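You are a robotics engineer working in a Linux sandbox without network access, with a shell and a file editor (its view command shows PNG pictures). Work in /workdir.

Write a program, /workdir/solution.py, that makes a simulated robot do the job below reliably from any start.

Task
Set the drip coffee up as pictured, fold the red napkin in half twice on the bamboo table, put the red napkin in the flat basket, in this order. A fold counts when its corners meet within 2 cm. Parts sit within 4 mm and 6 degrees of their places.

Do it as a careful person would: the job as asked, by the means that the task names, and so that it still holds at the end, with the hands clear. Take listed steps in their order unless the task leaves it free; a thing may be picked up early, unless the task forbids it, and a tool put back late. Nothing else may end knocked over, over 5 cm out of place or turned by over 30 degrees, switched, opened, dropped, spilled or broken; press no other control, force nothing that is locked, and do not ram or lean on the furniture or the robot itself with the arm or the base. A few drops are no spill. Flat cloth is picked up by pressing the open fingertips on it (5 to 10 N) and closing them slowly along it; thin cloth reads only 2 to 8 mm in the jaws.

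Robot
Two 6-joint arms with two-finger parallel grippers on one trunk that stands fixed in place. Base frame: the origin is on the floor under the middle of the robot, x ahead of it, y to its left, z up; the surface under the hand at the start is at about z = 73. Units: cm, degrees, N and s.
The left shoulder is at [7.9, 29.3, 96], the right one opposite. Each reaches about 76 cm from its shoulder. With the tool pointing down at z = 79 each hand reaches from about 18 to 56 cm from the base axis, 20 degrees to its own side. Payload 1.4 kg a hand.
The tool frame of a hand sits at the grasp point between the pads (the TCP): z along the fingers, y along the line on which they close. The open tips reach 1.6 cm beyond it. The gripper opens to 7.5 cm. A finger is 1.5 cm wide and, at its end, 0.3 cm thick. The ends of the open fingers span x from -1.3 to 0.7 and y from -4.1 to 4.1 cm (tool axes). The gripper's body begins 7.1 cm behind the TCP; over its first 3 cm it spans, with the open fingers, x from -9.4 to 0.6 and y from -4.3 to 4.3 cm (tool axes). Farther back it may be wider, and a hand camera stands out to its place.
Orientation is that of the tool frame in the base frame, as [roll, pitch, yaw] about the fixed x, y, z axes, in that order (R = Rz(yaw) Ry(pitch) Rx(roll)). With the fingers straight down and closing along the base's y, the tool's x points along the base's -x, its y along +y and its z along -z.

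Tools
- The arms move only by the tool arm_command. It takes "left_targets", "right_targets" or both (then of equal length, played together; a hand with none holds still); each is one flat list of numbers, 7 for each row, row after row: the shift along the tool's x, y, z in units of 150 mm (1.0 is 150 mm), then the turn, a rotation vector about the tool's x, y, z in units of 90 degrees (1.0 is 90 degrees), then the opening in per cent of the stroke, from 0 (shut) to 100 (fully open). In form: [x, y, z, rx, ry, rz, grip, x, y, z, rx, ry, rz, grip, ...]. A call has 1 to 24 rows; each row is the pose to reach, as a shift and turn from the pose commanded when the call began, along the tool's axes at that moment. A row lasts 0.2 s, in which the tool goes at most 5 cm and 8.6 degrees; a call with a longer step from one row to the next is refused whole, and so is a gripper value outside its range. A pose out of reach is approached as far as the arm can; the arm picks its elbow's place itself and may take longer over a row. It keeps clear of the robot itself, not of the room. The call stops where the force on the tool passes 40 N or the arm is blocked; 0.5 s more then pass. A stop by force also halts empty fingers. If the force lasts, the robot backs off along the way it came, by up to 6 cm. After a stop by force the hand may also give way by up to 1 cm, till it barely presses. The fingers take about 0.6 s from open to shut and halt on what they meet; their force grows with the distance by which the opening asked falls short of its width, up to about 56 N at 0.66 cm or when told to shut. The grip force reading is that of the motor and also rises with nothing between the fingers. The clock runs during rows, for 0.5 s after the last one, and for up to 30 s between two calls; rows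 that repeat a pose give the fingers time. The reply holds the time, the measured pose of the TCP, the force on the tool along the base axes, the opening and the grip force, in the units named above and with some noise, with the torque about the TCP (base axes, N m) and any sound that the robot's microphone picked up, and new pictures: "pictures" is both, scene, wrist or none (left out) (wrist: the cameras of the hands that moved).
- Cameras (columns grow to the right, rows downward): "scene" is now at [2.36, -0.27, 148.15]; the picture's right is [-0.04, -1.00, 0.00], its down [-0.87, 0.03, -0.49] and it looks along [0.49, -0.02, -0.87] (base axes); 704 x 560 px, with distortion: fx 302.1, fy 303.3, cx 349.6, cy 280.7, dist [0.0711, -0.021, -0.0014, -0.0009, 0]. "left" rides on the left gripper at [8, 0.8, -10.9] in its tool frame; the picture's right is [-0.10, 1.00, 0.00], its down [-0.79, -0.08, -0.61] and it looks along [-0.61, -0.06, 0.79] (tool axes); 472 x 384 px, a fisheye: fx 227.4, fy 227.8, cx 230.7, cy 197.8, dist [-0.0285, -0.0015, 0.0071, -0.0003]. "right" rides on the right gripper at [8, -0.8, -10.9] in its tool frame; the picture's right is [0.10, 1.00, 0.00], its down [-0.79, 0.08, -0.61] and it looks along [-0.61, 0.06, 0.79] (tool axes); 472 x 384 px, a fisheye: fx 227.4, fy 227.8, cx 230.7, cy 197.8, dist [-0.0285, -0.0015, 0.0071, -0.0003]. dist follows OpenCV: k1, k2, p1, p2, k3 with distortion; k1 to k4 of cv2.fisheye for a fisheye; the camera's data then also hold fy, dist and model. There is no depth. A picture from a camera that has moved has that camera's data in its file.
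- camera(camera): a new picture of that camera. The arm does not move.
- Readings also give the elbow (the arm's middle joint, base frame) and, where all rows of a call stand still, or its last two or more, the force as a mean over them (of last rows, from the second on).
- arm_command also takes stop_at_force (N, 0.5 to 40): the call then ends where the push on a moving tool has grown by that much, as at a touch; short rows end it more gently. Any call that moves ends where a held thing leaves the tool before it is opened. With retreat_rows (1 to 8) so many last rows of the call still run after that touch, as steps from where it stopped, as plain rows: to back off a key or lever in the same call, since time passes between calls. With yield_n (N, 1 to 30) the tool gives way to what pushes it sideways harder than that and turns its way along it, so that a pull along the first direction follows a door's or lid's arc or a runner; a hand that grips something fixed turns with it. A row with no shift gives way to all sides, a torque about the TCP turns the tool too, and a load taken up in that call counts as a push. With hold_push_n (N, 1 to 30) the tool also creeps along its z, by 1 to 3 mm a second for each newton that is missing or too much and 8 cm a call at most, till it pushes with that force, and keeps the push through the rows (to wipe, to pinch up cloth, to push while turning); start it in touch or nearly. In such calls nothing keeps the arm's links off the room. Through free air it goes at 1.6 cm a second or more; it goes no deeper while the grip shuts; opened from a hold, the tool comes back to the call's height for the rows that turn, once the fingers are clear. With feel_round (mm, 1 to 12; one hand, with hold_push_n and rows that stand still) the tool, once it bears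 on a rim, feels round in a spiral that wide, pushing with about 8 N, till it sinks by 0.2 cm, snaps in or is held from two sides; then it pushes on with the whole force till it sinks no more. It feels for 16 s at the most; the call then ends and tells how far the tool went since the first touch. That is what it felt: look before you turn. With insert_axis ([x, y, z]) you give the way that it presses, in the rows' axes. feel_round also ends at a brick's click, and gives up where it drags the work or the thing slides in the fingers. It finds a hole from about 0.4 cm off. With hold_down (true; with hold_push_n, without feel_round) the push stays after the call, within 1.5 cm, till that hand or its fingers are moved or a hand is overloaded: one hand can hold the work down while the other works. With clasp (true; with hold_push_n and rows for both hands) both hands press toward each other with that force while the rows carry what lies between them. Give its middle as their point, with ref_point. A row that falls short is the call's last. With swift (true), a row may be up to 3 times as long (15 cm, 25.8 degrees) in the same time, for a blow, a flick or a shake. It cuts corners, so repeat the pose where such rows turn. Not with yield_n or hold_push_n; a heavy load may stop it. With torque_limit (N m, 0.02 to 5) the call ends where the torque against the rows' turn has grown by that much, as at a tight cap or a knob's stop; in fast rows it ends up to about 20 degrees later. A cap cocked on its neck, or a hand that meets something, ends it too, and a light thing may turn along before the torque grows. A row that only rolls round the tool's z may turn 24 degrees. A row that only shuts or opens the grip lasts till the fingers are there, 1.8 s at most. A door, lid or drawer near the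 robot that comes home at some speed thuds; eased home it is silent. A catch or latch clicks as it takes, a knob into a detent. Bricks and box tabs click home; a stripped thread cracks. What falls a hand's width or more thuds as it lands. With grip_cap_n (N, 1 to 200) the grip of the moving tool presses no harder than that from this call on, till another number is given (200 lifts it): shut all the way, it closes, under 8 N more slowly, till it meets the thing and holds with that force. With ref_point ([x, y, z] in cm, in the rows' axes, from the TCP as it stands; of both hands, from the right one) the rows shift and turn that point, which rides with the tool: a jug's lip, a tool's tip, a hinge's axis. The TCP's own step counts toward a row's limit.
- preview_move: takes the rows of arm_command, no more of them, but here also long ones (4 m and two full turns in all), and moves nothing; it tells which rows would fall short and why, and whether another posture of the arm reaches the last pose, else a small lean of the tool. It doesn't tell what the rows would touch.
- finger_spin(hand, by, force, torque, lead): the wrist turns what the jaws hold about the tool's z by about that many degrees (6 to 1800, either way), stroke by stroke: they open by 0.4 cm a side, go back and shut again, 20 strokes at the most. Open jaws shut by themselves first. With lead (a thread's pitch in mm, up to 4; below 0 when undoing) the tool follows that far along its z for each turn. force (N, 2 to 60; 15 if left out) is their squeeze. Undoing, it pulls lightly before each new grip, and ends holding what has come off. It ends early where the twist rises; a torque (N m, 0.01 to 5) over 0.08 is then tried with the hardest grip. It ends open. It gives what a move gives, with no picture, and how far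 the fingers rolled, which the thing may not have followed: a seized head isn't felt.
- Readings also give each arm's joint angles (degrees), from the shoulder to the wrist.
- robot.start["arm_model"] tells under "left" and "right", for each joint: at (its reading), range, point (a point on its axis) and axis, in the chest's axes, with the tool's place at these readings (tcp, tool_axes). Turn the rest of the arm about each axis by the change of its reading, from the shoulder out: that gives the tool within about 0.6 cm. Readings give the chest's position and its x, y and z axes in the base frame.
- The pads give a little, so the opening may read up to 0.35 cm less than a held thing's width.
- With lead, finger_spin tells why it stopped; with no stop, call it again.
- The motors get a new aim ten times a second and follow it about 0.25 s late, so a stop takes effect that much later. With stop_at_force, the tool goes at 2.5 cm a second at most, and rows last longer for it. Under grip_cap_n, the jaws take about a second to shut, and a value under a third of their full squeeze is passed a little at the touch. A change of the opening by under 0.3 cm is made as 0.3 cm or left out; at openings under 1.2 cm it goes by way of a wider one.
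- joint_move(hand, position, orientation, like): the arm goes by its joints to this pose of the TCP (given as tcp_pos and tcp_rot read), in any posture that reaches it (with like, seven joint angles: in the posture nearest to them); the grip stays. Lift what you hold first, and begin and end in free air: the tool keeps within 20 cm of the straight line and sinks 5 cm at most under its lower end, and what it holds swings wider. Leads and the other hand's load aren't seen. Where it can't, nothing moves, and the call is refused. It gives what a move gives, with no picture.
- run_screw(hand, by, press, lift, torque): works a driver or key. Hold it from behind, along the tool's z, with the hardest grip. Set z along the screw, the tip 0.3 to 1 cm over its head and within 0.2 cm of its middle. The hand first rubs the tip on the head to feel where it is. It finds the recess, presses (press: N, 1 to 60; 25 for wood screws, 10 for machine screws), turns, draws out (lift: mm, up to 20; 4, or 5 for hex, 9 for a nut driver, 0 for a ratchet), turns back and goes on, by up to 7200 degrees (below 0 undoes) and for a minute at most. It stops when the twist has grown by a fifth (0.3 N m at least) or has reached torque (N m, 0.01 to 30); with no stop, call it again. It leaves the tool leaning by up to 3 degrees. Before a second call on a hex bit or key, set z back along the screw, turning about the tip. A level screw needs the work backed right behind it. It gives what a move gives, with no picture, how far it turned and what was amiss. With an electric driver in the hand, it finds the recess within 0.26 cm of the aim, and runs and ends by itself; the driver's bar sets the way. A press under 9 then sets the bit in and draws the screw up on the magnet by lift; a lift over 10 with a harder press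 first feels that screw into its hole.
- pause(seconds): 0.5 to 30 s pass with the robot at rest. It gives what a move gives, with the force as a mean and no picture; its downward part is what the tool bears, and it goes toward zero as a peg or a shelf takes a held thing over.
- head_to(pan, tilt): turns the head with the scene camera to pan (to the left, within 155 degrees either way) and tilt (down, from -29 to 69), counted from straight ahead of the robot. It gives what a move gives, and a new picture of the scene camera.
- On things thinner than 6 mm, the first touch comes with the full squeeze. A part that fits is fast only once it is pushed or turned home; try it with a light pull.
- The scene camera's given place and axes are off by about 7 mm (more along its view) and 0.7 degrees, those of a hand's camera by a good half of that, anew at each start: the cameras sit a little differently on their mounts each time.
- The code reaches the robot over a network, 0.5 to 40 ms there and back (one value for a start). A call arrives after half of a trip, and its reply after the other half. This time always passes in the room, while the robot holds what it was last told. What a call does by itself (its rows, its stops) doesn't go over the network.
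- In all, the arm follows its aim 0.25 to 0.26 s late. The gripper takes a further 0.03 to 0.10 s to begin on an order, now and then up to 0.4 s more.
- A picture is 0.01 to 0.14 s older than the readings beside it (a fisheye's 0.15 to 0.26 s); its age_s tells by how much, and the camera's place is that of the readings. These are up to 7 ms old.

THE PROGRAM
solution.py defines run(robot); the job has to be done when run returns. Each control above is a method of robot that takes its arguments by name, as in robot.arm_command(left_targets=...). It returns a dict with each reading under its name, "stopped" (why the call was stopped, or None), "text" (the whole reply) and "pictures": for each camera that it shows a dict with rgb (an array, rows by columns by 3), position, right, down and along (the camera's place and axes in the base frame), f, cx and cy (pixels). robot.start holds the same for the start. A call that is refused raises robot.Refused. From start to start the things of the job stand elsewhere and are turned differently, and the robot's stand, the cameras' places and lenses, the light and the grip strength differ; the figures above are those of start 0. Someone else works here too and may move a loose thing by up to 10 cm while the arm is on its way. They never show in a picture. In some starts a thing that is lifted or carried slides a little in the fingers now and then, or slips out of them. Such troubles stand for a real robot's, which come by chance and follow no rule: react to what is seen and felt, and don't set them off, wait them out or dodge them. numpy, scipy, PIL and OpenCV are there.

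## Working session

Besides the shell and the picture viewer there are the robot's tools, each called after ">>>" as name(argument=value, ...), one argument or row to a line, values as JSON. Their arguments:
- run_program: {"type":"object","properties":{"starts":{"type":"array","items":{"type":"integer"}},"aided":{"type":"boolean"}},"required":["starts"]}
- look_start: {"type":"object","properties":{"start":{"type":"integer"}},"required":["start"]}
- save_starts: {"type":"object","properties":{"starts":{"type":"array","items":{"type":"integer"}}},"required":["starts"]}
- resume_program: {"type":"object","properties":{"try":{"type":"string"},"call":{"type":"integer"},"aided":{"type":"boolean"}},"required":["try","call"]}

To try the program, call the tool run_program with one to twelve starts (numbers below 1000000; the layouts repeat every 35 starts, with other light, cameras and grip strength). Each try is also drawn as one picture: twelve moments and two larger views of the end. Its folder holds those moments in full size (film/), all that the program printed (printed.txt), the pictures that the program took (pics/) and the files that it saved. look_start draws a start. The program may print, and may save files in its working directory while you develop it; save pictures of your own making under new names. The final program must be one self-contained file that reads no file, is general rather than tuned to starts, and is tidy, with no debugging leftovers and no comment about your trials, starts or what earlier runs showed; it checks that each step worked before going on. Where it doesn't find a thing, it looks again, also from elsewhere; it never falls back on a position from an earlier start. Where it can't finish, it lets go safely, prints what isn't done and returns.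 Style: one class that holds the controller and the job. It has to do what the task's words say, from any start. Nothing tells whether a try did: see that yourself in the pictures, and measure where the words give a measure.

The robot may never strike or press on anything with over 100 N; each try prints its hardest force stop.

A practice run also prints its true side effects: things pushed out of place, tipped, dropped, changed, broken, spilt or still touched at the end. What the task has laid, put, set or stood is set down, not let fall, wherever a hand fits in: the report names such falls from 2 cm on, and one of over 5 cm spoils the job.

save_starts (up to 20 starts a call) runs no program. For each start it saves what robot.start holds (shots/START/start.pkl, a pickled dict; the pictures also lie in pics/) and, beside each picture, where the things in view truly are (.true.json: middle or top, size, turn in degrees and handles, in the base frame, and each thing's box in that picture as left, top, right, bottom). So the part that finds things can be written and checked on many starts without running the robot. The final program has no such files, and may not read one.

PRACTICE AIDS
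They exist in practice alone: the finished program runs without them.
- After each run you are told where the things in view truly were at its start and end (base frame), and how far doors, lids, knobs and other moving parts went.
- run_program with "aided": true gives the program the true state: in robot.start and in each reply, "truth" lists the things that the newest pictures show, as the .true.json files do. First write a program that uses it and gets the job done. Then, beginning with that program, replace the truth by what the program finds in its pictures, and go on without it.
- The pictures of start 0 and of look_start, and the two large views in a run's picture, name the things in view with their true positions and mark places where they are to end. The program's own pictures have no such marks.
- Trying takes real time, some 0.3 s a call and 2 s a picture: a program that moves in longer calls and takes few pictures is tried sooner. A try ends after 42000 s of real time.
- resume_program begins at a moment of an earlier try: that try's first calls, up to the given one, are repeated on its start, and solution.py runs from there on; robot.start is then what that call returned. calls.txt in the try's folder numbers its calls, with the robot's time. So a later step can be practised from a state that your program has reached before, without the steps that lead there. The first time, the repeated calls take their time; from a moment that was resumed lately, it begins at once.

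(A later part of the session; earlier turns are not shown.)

```bash
cd /workdir; ls; cat src/70_napkin.py
```

```text
build.sh
pics
runs
shots
solution.py
src
start0
tmp

    # ------------------------------------------------------------ the napkin

    def find_napkin(self, yaw=0):
        """Finds the napkin's corners and the table's edge in the last picture of the scene."""
        picture, eye = self.pictures['scene'], self.eye('scene')
        spots = cloth_spots(picture, eye)
        if len(spots) * PITCH ** 2 < 100:
            raise RuntimeError('not found: napkin')
        self.corners, frame = cloth_corners(spots, yaw)
        self.edge = table_edge(picture, eye, frame[1, 3])
        return spots

    def find_open_napkin(self):
        spots = self.find_napkin()
        for quarter in range(4):
            yaw = heading(self.corners[2:].sum(0) - self.corners[:2].sum(0)) + 90 * quarter
            self.put('napkin', shift(*spots[:, :2].mean(0), TABLE) @ turn(2, yaw), [0.5, 0.5, 0.02, 0.1, 0.1, 2])
            if self.see('scene', 'napkin'):
                self.corners = np.roll(carry(self.pose('napkin'), CORNERS), quarter, 0)
                return
        del self.anchor['napkin']

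    def spot_corner(self, hand, frame, side, within):
        """The shift that puts a frame on a corner in a hand's last picture, or None. The cloth lies toward x and side."""
        picture, eye = self.pictures[hand], self.eye(hand)
        spots = carry(invert(frame), cloth_spots(picture, eye))[:, :2] * [1, side]
        spots = spots[(abs(spots - 1.5) < within + 2).all(1)]
        if len(spots) < 40:
            return None
        corner = spots[np.argmin(spots.sum(1))]
        for axis in (0, 1):
            along = spots[abs(spots[:, 1 - axis] - corner[1 - axis] - 1.3) < 0.7]
            corner[axis] = np.quantile(along[:, axis], 0.02) if len(along) else corner[axis]
        found = frame @ shift(corner[0], side * corner[1])
        around = carry(invert(eye) @ found, [0.7 * turn(2, angle)[:3, 0] for angle in range(0, 360, 45)])
        if abs(corner).max() < within and sample(picture['clear'], project(picture, around)).min() > 0.9:
            return (found - frame)[:3, 3]
        return None

    def track(self, frames, doubts, side):
        """Corrects the hands' frames on two corners; a corner not yet seen moves with the other."""
        steps = {hand: self.spot_corner(hand, frames[hand], side * SIDE[hand], doubt) for hand, doubt in doubts.items()}
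        for (hand, step), other in zip(steps.items(), reversed(steps.values())):
            if step is not None:
                frames[hand], doubts[hand] = shift(*step) @ frames[hand], max(doubts[hand] / 2, 1.5)
            elif other is not None and doubts[hand] > 3:
                frames[hand] = shift(*other) @ frames[hand]

    def lead(self, *aims, level=(), upright=10, **options):
        """Moves the hands' fingertips through spots, each hand tilted as its reach and the other hand ask."""
        ways = {hand: [] for hand in aims[0]}
        for aim in aims:
            tools, tilts, _ = ease(aim, self.poses(), self.tilts, level, self.tools(), 0, upright)
            self.tilts.update(tilts)
            for hand, way in ways.items():
                way.append(self.reading_for(hand, tools[hand]))
        if not self.glide(ways, **options):
            raise RuntimeError('the arms did not get to where they were sent')
        return tools

    def press(self, ways, gap, share, force):
        """Presses open fingers on the table and rolls each hand until both bear, the one toward its way the more."""
        rolls, steps = dict.fromkeys(ways, 0.0), dict.fromkeys(ways, 1.2)
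        for tries in range(V['levels']):
            rows = {}
            for hand, roll in rolls.items():
                tips = shift(*carry(self.aim[hand], TIPS)) @ turn(2, heading(ways[hand]))
                rows[hand] = [(tips @ turn(1, roll) @ invert(tips) @ self.aim[hand], gap)] * (5 if tries else 10)
            self.play(rows, hold_push_n=force)
            for hand, before in rolls.items():
                miss = share - self.lever(hand, ways[hand]) / (gap / 2)
                steps[hand] *= 0.6 if miss * before < 0 else 1
                rolls[hand] = np.sign(miss) * steps[hand] * (abs(miss) > 0.5)
            self.levelled(ways, gap, rolls)
            if not any(rolls.values()):
                break

    def lever(self, hand, way):
        """How far toward way from the middle of the fingertips the table bears on them."""
        push = np.array(self.reading[hand + '_force'])
        moment = 100 * np.array(self.reading[hand + '_moment']) - np.cross(self.tool(hand)[:3, :3] @ TIPS, push)
        return moment @ np.cross(way, [0, 0, 1]) / max(push[2], 3)

    def levelled(self, *args):
        pass

    def pinch(self, frames, doubts, facings, gap, deep, layers, upright=10):
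        """Gathers cloth between the fingers and lifts it a little. Returns where the inner fingers hold it.

        Each hand has a frame with x into the cloth, and a spot deep in that frame.
        """
        def aim(hand):
            return carry(frames[hand], [deep[hand][0] - gap / 2, deep[hand][1], 0]), heading(frames[hand][:2, 0]) + 90 * facings[hand]

        def over(hand, z):
            (spot, yaw), (swing, lean, _) = aim(hand), self.tilts[hand]
            back = z * np.tan(np.radians(lean)) + 0.012 * lean
            return tips_pose(spot + carry(turn(2, yaw + swing), [-back, 0, z]), yaw + swing, lean, -(1 + 0.8 * layers) * facings[hand])

        def tilt(guesses):
            self.tilts.update(ease({hand: aim(hand) for hand in frames}, self.poses(), guesses, frames, self.tools(), gap, upright)[1])

        height = 0.5 * layers - 0.3
        tilt(None)
        for hand in frames:
            self.travel(hand, over(hand, 9), gap=gap, look=True)
        for z in (height + 4, height + 1):
            self.track(frames, doubts, 1)
            tilt(self.tilts)
            self.glide({hand: [self.reading_for(hand, over(hand, z))] for hand in frames}, speed=2.0, look=True)
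        self.anchor.pop('napkin', None)
        self.track(frames, doubts, 1)
        for hand, _ in itertools.product(frames, range(2)):
            if norm((over(hand, height + 0.7) - self.tool(hand))[:2, 3]) > 0.2:
                self.nudge(hand, over(hand, height + 0.7))
        held = {hand: deep[hand] + (carry(self.tool(hand), TIPS) - carry(over(hand, height + 0.7), TIPS)) @ frame[:3, :2]
                for hand, frame in frames.items()}
        self.press({hand: frame[:3, 0] for hand, frame in frames.items()}, gap, V['share'], V['force'])
        self.pressed(frames, held, deep, V['force'])
        for _ in range(4):
            gaps = {hand: self.reading[hand + '_finger_gap'] for hand in frames}
            shares = [*np.linspace(0, 1, int(max(gaps.values()) / 0.35) + 2)[1:], 1, 1]
            if self.play({hand: [gathering(self.aim[hand], frames[hand][:3, 0], gaps[hand], share, V['thick'] * (layers - 1)) for share in shares]
                          for hand in frames}, look=True, hold_push_n=V['force']):
                break
        self.rise(frames, 3)
        if min(self.reading[hand + '_finger_gap'] for hand in frames) < 0.07:
            raise RuntimeError('the fingers did not catch the napkin')
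        return held

    def pressed(self, frames, held, deep, force):
        self.play({hand: [(self.aim[hand], self.gap[hand])] for hand in frames}, look=True, hold_push_n=force)

    def near_corners(self):
        """A frame in the middle of the near side with x along the napkin, and like frames on that side's ends."""
        yaw = heading(self.corners[2:].sum(0) - self.corners[:2].sum(0))
        return flat_frame(self.corners[:2].mean(0), yaw), {hand: flat_frame(corner, yaw) for hand, corner in zip(SIDE, self.corners)}

    def align(self, tools):
        for (hand, goal), _ in itertools.product(tools.items(), range(2)):
            if abs(goal - self.tool(hand))[:3, 3].max() > 0.25:
                self.nudge(hand, goal)

    def open_toward(self, hands, way, opening):
        """Opens the fingers that lie toward a way, while the others stay."""
        self.play({hand: [(shift(*way * gap / 2) @ self.aim[hand], gap) for gap in [*np.linspace(0, opening, 5)[1:], opening]]
                   for hand in hands}, look=True)

    def stroke(self, hands, way, opening):
        """Presses shut fingers on the cloth and opens them: one stays, and the other strokes along way."""
        self.play({hand: [(self.aim[hand], 0)] * 10 for hand in hands}, look=True, hold_push_n=V['force2'])
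        gaps = [*np.arange(0.4, opening, 0.4), opening, opening]
        self.play({hand: [(shift(*way * gap / 2) @ self.aim[hand], gap) for gap in gaps] for hand in hands},
                  look=True, hold_push_n=V['force2'])
        self.rise(hands, 4, opening)

    def rise(self, hands, height, gap=0):
        self.glide({hand: [shift(z=height) @ self.aim[hand]] for hand in hands}, gap=gap, speed=1.5, look=True)
        for hand in hands:
            self.settle(hand)

    def smooth(self, hand, corner, facing):
        """Strokes a curled hem flat toward a corner, a frame with x into the cloth."""
        spot, yaw = carry(corner, [V['behind'], SIDE[hand] * -V['inset4'], 0]), heading(corner[:2, 0]) - 90 * facing
        opening = V['behind'] + V['past']
        swing, lean, _ = ease({hand: (spot - corner[:3, 0] * opening / 2, yaw)}, self.poses(), None, [hand], self.tools(), opening, V['lean4'])[1][hand]
        self.tilts[hand] = np.array([swing, lean, 0])
        poses = [tips_pose(spot + carry(turn(2, yaw + swing), [-z * np.tan(np.radians(lean)), 0, z]), yaw + swing, lean, -V['roll4'] * facing)
                 for z in (6, 2.2)]
        self.go(hand, poses[0], gap=0, speed=2.0)
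        self.go(hand, poses[1], speed=1.5, look=True)
        self.align({hand: poses[1]})
        self.stroke([hand], -corner[:3, 0], opening)

    def first_fold(self):
        """Lifts the napkin by its near corners, lays its lower half down and the upper half back on it."""
        def aims(frame, x, z):
            return line_aims(frame, x, z, width, facings)

        def over(x, z):
            return {hand: (carry(frame, [V['hold1'][hand == 'right'] + x, held[hand][1] + V['bias1'][hand == 'right'], z]), heading(site[:2, 0]) + 90) for hand, frame in ends.items()}

        self.survey()
        self.find_open_napkin()
        self.tilts = {}
        facings, site = {'left': 1, 'right': 1}, strip_site(self.poses(), self.edge, self.corners[:, 1].max())
        start, frames = self.near_corners()
        held = self.pinch(frames, dict.fromkeys(SIDE, 4), facings, V['gap1'],
                          {hand: (V['deep1'], SIDE[hand] * inset) for hand, inset in zip(SIDE, V['inset1'])}, 1)
        width, hang = norm(self.corners[0] - self.corners[1]) + held['left'][1] - held['right'][1], SQUARE - 2.6
        self.lead(aims(start, 4, 6), aims(start, 7, 17), aims(start, 9, hang + 2), speed=2.0, look=True)
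        self.lead(*(aims(blend(start @ shift(9), site @ shift(-2), share), 0, hang + 2) for share in (0.25, 0.5, 0.75, 1)), speed=2.0, look=True)
        self.lead(aims(site, 3.5, hang - 3), aims(site, 10, hang - 10), aims(site, 17, hang - 17), speed=1.5, look=True)
        ends = {hand: site @ shift(y=-SIDE[hand] * SQUARE / 2) for hand in SIDE}
        doubts = dict.fromkeys(SIDE, 6)
        for x, z in ((8, 8.5), (2, 5), (0, V['low1'])):
            self.track(ends, doubts, 1)
            tools = self.lead(over(x, z), level=SIDE if z < 5 else (), speed=1.5, look=True)
        self.align(tools)
        self.open_toward(SIDE, -site[:3, 0] * V['fore1'] + [0, 0, V['lift1']], V['open1'])
        self.retire(over(-1.5, 8))

    def second_fold(self):
        """Lifts the strip's near end over to its far end, and smooths the pinched hem down."""
        def over(x, z, hands=SIDE):
            return {hand: (carry(ends[hand], [held[hand][0] - x, -held[hand][1] + SIDE[hand] * V['out2'][hand == 'right'], z]),
                           heading(start[:2, 0]) + 90 * facings[hand]) for hand in hands}

        self.survey()
        self.find_napkin()
        facings, held = {'left': -1, 'right': 1}, {}
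        start, frames = self.near_corners()
        for hand, inset in zip(SIDE, V['inset2']):
            held |= self.pinch({hand: frames[hand]}, {hand: 5}, facings, V['gap2'], {hand: (V['deep2'], SIDE[hand] * inset)}, 2, V['up2'])
            if hand == 'left':
                spot = np.append(carry(self.tool(hand), TIPS)[:2], TABLE + V['wait2'])
                self.go(hand, tips_pose(spot, heading(start[:2, 0]) - 90, V['lean2']), speed=2.0)
        back = max(self.corners[2:, 0].mean() - max(V['far'], self.edge + 18), 0)
        ends = {hand: flat_frame(corner - back * start[:3, 0], heading(start[:2, 0]) + 180) for hand, corner in zip(SIDE, self.corners[:1:-1])}
        self.lead(over(-20.5, 6), over(-17.5, 10), over(-11, 11), speed=1.5, look=True)
        doubts = dict.fromkeys(SIDE, 7)
        for x, z in ((V['over2'] - 6, V['low2'] + 5), (V['over2'] - 2, V['low2'] + 2), (V['over2'], V['low2'])):
            self.track(ends, doubts, -1)
            self.lead(over(x, z), level=['left'], upright=V['up3'], speed=1.5, look=True)
        for hands in V['order2']:
            self.align(self.lead(over(V['over2'], V['low2'], hands), level=['left'], upright=V['up3'], speed=1.5, look=len(hands) == 1))
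            self.open_toward(hands, start[:3, 0] * V['fore2'], V['open2'])
            if 'right' in hands:
                self.retire(over(0, V['low2'] + 4, ['right']))
        self.lead(over(0, V['low2'] + 4, ['left']), speed=2.0, look=True)
        for hand in V['smooth']:
            if hand == 'right':
                self.lead(over(-2, 8, [hand]))
            self.smooth(hand, ends[hand], facings[hand])
            self.retire(over(0, 7, [hand]))

    def retire(self, aims):
        """Takes hands up off the cloth, and then toward their own sides."""
        self.lead(aims, speed=2.0, look=True)
        self.lead({hand: (spot + [0.3 * (35 - spot[0]), -13 * SIDE[hand], 8], 0.6 * yaw) for hand, (spot, yaw) in aims.items()})

    def swivel(self):
        """Turns the folded napkin on the table under pressed fingertips, so that its corners face the basket."""
        def way(yaw, z=0.0):
            frames = (blend(start, end, share) for share in np.linspace(0, 1, 5))
            return [tips_pose(carry(frame, [0, 0, z]), heading(frame[:2, 0]) + yaw, V['lean5']) for frame in frames]

        self.survey()
        self.find_napkin(20)
        x, y, _ = middle = self.corners.mean(0)
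        start = flat_frame(middle, heading(self.corners[2:].sum(0) - self.corners[:2].sum(0)))
        end = flat_frame([max(min(x, self.pose('server')[0, 3] - 19), self.edge + 11), min(y, 7)], V['yaw5'])
        poses, gap = self.poses(), V['gap5']
        _, hand, yaw = min((sum(strain(hand, pose, gap, poses) for pose in way(yaw)) + abs(yaw - 45) / 100, hand, yaw)
                           for hand in SIDE for yaw in range(-45, 136, 15))
        self.travel(hand, way(yaw, 6)[0], gap=gap, look=True)
        self.go(hand, way(yaw, 2.5)[0], speed=2.0, look=True)
        self.press({hand: self.tool(hand)[:3, 1] * [1, 1, 0]}, gap, 0, V['force5'])
        self.pressed({hand: start}, {hand: np.zeros(2)}, {hand: np.zeros(2)}, V['force5'])
        grip = invert(start) @ self.tool(hand)
        for share in (0.5, 1):
            self.go(hand, blend(start, end, share) @ grip, speed=V['speed5'], look=True, hold_push_n=V['force5'])
        self.rise([hand], 6, gap)

    def stow(self):
        """Draws the folded napkin by its corners over the table and the rim into the basket."""
        def aim(frame, z):
            return {'right': (carry(frame, [0, 0, z]), heading(frame[:2, 0]) - 90)}

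        self.survey()
        self.find_napkin(0 if V['swivel'] else 20)
        basket, server = self.pose('basket'), self.pose('server')[:3, 3]
        basket = flat_frame(basket[:3, 3], (heading(basket[:2, 0]) + 45) % 90 + 45)
        frames = {'right': flat_frame(self.corners[2], heading(self.corners[1] - self.corners[2]) - 90)}
        deep, inset = self.pinch(frames, {'right': 3}, {'right': -1}, V['gap3'], {'right': (V['deep3'], V['inset3'])}, 4)['right']
        start, end = frames['right'] @ shift(deep, inset), basket @ shift(deep - 8.6, inset - 7.8)
        gate = flat_frame([max(min(end[0, 3] - 2 * (7.8 - inset), server[0] - 17), self.edge + 8), server[1] - 6], 90)
        self.lead(aim(flat_frame([gate[0, 3], start[1, 3] - 8], 85), V['z3']), aim(gate, V['z3']), speed=V['speed3'], look=True)
        rim = shift(0.45 * (gate - end)[0, 3]) @ basket @ shift(12, inset - 7.8)
        self.lead(aim(rim, V['z4']), aim(end @ shift(1), V['z4']), speed=V['speed3'], look=True)
        self.lead(aim(end, V['low3']), level=['right'], speed=1.0, look=True)
        self.open_toward(['right'], -end[:3, 0] * 0.6, 3.0)
        self.lead(aim(end, 9), speed=1.5, look=True)
```

```bash
cd /workdir; cat src/45_cloth.py; cat src/80_run.py; cat tmp/x2.py tmp/vars.py tmp/dbg.py
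```

```text
# ---------------------------------------------------------------- how the hands hold cloth

TIPS = np.array([0.2, 0, TIP])
SQUARE = 30.3


def tips_pose(spot, yaw, lean, roll=0.0):
    """The tool's pose with its fingertips at a spot; a roll tilts it sideways."""
    return shift(*spot) @ turn(2, yaw) @ turn(0, roll) @ turn(1, 180 - lean) @ shift(*-TIPS)


def strain(hand, pose, gap, poses):
    """What speaks against a pose: joint limits, reach and nearby things."""
    q = joints(hand, pose)
    short = norm((links(hand, q)[-1] - pose)[:3, 3])
    room = clearance([pose], gap, poses, ('table', 'basket'))
    return max(6 - leeway(hand, pose), 0) ** 2 / 5 + 3 * short + 3 * max(1.5 - room, 0) ** 2


def ease(aims, poses, guesses=None, level=(), fixed=None, gap=0.0, upright=10):
    """For each hand's spot and yaw, the least swing, lean and roll that reach it with ease; and their cost.

    The hands in level keep both fingertips equally high. fixed holds the pose of a hand that stays.
    """
    def tool(hand, tilt):
        return tips_pose(aims[hand][0], aims[hand][1] + tilt[0], *tilt[1:])

    def own_cost(hand, tilt):
        weights = [1 / 15, 1 / 8, 0] if hand in level else [1 / 30, 1 / 40, 1 / 30]
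        return np.sum(((tilt - [0, upright, 0]) * weights) ** 2) + strain(hand, tool(hand, tilt), gap, poses)

    def crowding(tilts):
        tools = {**(fixed or {}), **{hand: tool(hand, tilt) for hand, tilt in tilts.items()}}
        return 3 * max(margin - room_between(tools), 0) ** 2 if len(tools) > 1 else 0

    margin = 1.8 + 0.2 * max(np.ptp([spot for spot, _ in aims.values()], axis=0).max() - 14, 0)
    tilts = {hand: np.array((guesses or {}).get(hand, (0, upright, 0)), float) * [1, 1, hand not in level] for hand in aims}
    costs = {hand: own_cost(hand, tilts[hand]) for hand in aims}
    crowd = crowding(tilts)
    for step in (12, 6, 3):
        for _ in range(6):
            before = sum(costs.values()) + crowd
            for hand, i, way in itertools.product(aims, range(3), (step, -step)):
                if i < 2 or hand not in level:
                    trial = {**tilts, hand: tilts[hand] + way * np.eye(3)[i]}
                    cost = own_cost(hand, trial[hand])
                    if cost < costs[hand] + crowd and cost + (jam := crowding(trial)) < costs[hand] + crowd:
                        tilts, costs[hand], crowd = trial, cost, jam
            if sum(costs.values()) + crowd > before - 1e-6:
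                break
    return {hand: tool(hand, tilts[hand]) for hand in aims}, tilts, sum(costs.values()) + crowd


def gathering(pose, way, opening, share, step):
    """The pose and gap at a share of closing on cloth that lies toward way.

    The inner finger nearly stays, and the hand rolls so that the outer one keeps a step lower, on the table.
    """
    gap = opening * (1 - share)
    pivot = shift(*carry(pose, TIPS) + way * gap / 2) @ turn(2, heading(way))
    roll = np.degrees(step / max(opening + 0.3, 1.5) - step / max(gap + 0.3, 1.5))
    return shift(*way * opening * share * V['follow']) @ pivot @ turn(1, roll) @ invert(pivot) @ pose, gap


def flat_frame(point, yaw):
    return shift(*point[:2], TABLE) @ turn(2, yaw)


def side_frame(left, right):
    """The frame in the middle of a side with these ends, x pointing into the cloth."""
    return flat_frame((left + right) / 2, heading(left - right) - 90)


def line_aims(frame, x, z, width, facings):
    """Each hand's spot and yaw for holding the ends of a line, x ahead of its frame and z over it."""
    return {hand: (carry(frame, [x, -SIDE[hand] * width / 2, z]), heading(frame[:2, 0]) + 90 * facing)
            for hand, facing in facings.items()}


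def strip_site(poses, edge, limit):
    """Where the first fold's open side is laid, no farther left than limit: a frame with x toward the fold.

    The strip points at the robot, keeps off the other things, and lets the hands finish both folds within easy reach.
    """
    area = np.array([[x, y, 0, 2.5] for x in np.linspace(0, 19, 5) for y in np.linspace(-15, 15, 7)])
    sites = []
    for slant, y in itertools.product(range(10, 31, 4), range(-10, 36)):
        site = flat_frame([0, y], slant - 90)
        site = shift(max(edge + V['margin'], 26) - carry(site, area[:, :3])[:, 0].min()) @ site
        balls = np.column_stack([carry(site, area[:, :3]), area[:, 3]])
        room = min(distance(balls, name, pose) for name, pose in poses.items() if name in RINGS)
        reaches = [norm(carry(site, spot)[:2] - [6, -30 * SIDE[hand]])
                   for hand, spot in (('left', [4.5, 14, 0]), ('right', [28, 0, 0]), ('right', [3.5, -14, 0]))]
        sites.append((np.sum(np.maximum(np.subtract(reaches, [56, 48, 50]), 0) ** 2) / 10 + slant / 10 + abs(y - 10) / 50
                      + 10 * max(-room, 0) + 5 * max(balls[:, 1].max() - limit, 0), len(sites), site))
    return min(sites)[2]

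    def recover(self):
        """Lets go safely, takes the hands away and looks at everything again."""
        for hand in SIDE:
            if self.load(hand):
                self.put_back(hand)
            elif self.gap[hand] == 0:
                self.fingers(hand, min(self.reading[hand + '_finger_gap'] + 1.5, STROKE))
        self.survey()

    def attempt(self, step, *arguments):
        """Does a step of the job, trying again after troubles."""
        for tries in range(6):
            try:
                if tries:
                    self.recover()
                return step(*arguments)
            except (RuntimeError, self.robot.Refused) as trouble:
                print(trouble)
                last = trouble
        raise last

    def run(self):
        for hand in SIDE:
            self.see_fingers(hand, self.robot.start['pictures'][hand])
        self.attempt(self.survey)
        self.fixtures['card'] = shift(*self.pose('server')[:3, 3]) @ CARD
        for name in STACKING:
            self.attempt(self.place, name)
        for hand in SIDE:
            self.park(hand)


def run(robot):
    Job(robot).run()

import os
K=os.getcwd().split('start')[-1]
V=dict(levels=5,force=8,force2=6,share=.2,follow=.4,margin=3.7,gap1=5,deep1=3.5,hold1=(5.2,3.7),inset1=(1.4,1.2),bias1=(.4,.1),low1=3,thick=.15,order2=[['left','right']],open1=3,fore1=.6,lift1=0,up2=13,up3=22,wait2=1.3,lean2=44,out2=(-.3,.3),gap2=5,deep2=3.3,inset2=(1.2,1.6),far=47,over2=-.7,low2=3.5,open2=4,fore2=.6,smooth=('left','right'),behind=5.8,past=.6,inset4=.3,lean4=4,roll4=2.5,swivel=0,gap5=6,force5=5,lean5=0,yaw5=-95,speed5=1.5,inset3=3.5,z3=2.5,z4=4.5,low3=2.3,speed3=1.5,deep3=4.6,gap3=6.2,coffee=1,stop=4)
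V.update(VARS.get(int(K.split('_')[0]),{}))
def tc(s): return np.array(s.truth['red napkin']['own_corners'])
_obs=Dbg.observe
def obs(s,c,p):
    r=_obs(s,c,p)
    if 'red napkin' in s.truth and hasattr(s,'corners'):
        C=tc(s);s.P('    NAP',s.nobs-1,c[0],*(C-[0,0,73]),s.truth['red napkin'].get('lies_open'))
    return r
Dbg.observe=obs
def spot(s,hand,frame,side,within):
    f=Job.spot_corner(s,hand,frame,side,within);s.P('    hem',hand[0],within,'from',frame[:2,3],'by',f);return f
Dbg.spot_corner=spot
def pressed(s,frames,held,deep,force):
    Job.pressed(s,frames,held,deep,force)
    for h,f in frames.items():
        t=invert(f)@s.tool(h);s.P('@ pressed',h[0],'obs',s.nobs-1,'miss',held[h]-deep[h],'z %.2f'%carry(t,TIPS)[2],'roll %.1f'%(np.degrees(t[2,1])*np.sign(t[0,1])),s.tilts.get(h))
Dbg.pressed=pressed
Dbg.levelled=lambda s,w,g,r:s.P('@ level',*['%s %.2f F%.0f>%.1f'%(h[0],s.lever(h,w[h])/g*2,s.reading[h+'_force'][2],r[h]) for h in r])
def exp(s):
    s.P(VARS.get(int(K.split('_')[0])))
    if s.reading['clock']<1:
        for hand in SIDE: s.see_fingers(hand, s.robot.start['pictures'][hand])
        s.attempt(s.survey);s.fixtures['card'] = shift(*s.pose('server')[:3, 3]) @ CARD
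    if s.reading['clock']<100 and V['coffee']:
        for name in STACKING: s.attempt(s.place, name)
        for hand in SIDE: s.park(hand)
        s.P('COFFEE DONE at call',s.n);pickle.dump(s.state(),open('coffee.pkl','wb'))
    for step in ([s.first_fold,s.second_fold]+[s.swivel]*V['swivel']+[s.stow])[:V['stop']]: step()
    s.survey()
Dbg.run=exp

SEQ=[['right'],['left']]
VARS={631:dict(),636:dict(low2=5,over2=-1.2),642:dict(order2=SEQ),616:dict(low2=2.5,fore2=1,over2=-.4),621:dict(low2=5,over2=-1.2,order2=SEQ),628:dict(thick=.25,fore2=1),639:dict(),612:dict(low2=5,over2=-1.2,thick=.25)}
for v in VARS.values(): v.update(coffee=0,stop=2)


# ======== DEBUG WRAPPER (development only)
import pickle, time, sys, traceback, copy
np.set_printoptions(precision=2, suppress=True, linewidth=220)
NM = {'server': 'coffee server', 'basket': 'flat basket', 'phin': 'phin cup', 'tea': 'small tea cup', 'pot': 'milk pot', 'lid': 'phin lid', 'press': 'phin press', 'tumbler': 'small tumbler'}
_fit = fit_edges
SHARES = []
def fit_edges(*a):
    r = _fit(*a); SHARES.append(r[1]); return r
class Dbg(Job):
    def __init__(s, robot):
        s.f = open('out.txt', 'w'); s.pk = open('log.pkl', 'wb'); s.truth = {}; s.n = 0; s.nobs = 0; s.t0 = time.time()
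        Job.__init__(s, robot); s.take_truth(robot.start)
    def P(s, *a): print(*a, file=s.f, flush=True)
    def take_truth(s, r):
        for t in r.get('truth') or []: s.truth[t['name']] = t
    def where(s): return '>'.join(f.name for f in traceback.extract_stack() if f.name in Job.__dict__ and f.name not in ('run', 'note', 'play', 'glide', 'attempt', 'place', 'step', 'observe', 'go'))[-40:]
    def state(s): return copy.deepcopy({k: v for k, v in s.__dict__.items() if k not in ('robot', 'f', 'pk', 'pictures', 'reading')} | {'reading': {k: v for k, v in s.reading.items() if k not in ('pictures', 'text')}})
    def note(s, r):
        s.n += 1; s.take_truth(r); Job.note(s, r)
    def play(s, rows, look=False, **o):
        try: return Job.play(s, rows, look, **o)
        finally: s.report(rows)
    def report(s, rows):
        r = s.reading
        for h in rows:
            s.P('#%d t%.0f w%.0f' % (s.n, r['clock'], time.time() - s.t0), s.where(), h[0], len(rows[h]), s.tool(h)[:3, 3], 'lag', (s.read(h) - s.aim[h])[:3, 3], 'F', r[h + '_force'], 'gap', r[h + '_finger_gap'], r[h + '_finger_force'], (r['stopped'] or ''.join(str(v) for k, v in r.items() if 'out of reach' in k))[:90])
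    def see(s, c, name):
        k = len(SHARES); r = Job.see(s, c, name)
        if SHARES[k:]: s.line += ' %s%s%s' % (name[:3], {True: ':', False: '!', None: '?'}[r], '/'.join('%d' % (100 * v) for v in SHARES[k:]))
        return r
    def observe(s, c, p):
        pickle.dump(dict(i=s.nobs, n=s.n, where=s.where(), cam=c, pic={k: v for k, v in p.items() if k != 'rgb'}, png=cv2.imencode('.png', p['rgb'])[1], state=s.state()), s.pk); s.pk.flush()
        s.line = ''; r = Job.observe(s, c, p); extra = ''
        for name in STACKING:
            if name in s.anchor and name not in s.placed and all(n in s.anchor for n in supports(name)):
                d = s.pose(name)[:3, 3] - seat(name, s.poses())[:3, 3]; extra = ' | %s off %s tilt %.1f' % (name, d, s.off_seat(name)[2])
                sup = STACKING[name][0]
                if NM[name] in s.truth and NM[sup] in s.truth:
                    def mid(n): return carry(s.pose(n), [0, 0, {'server': .95}.get(n) or max(b[2] for b in BODIES[n]) / 2])
                    extra += ' ERR %s ttilt %s' % (mid(name) - mid(sup) - np.subtract(s.truth[NM[name]]['centre'], s.truth[NM[sup]]['centre']), s.truth[NM[name]].get('tilt'))
                break
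        s.P('  obs%d' % s.nobs, c[0], s.line, extra); s.nobs += 1
        return r
def run(robot):
    j = Dbg(robot); import builtins
    def pr(*a, **k):
        if 'file' not in k: j.P('>>', *a)
        else: builtins.print(*a, **k)
    globals()['print'] = pr
    try: j.run()
    except Exception:
        j.P(traceback.format_exc()); print(traceback.format_exc()[-100:])
    j.P('END', j.n, time.process_time())
```

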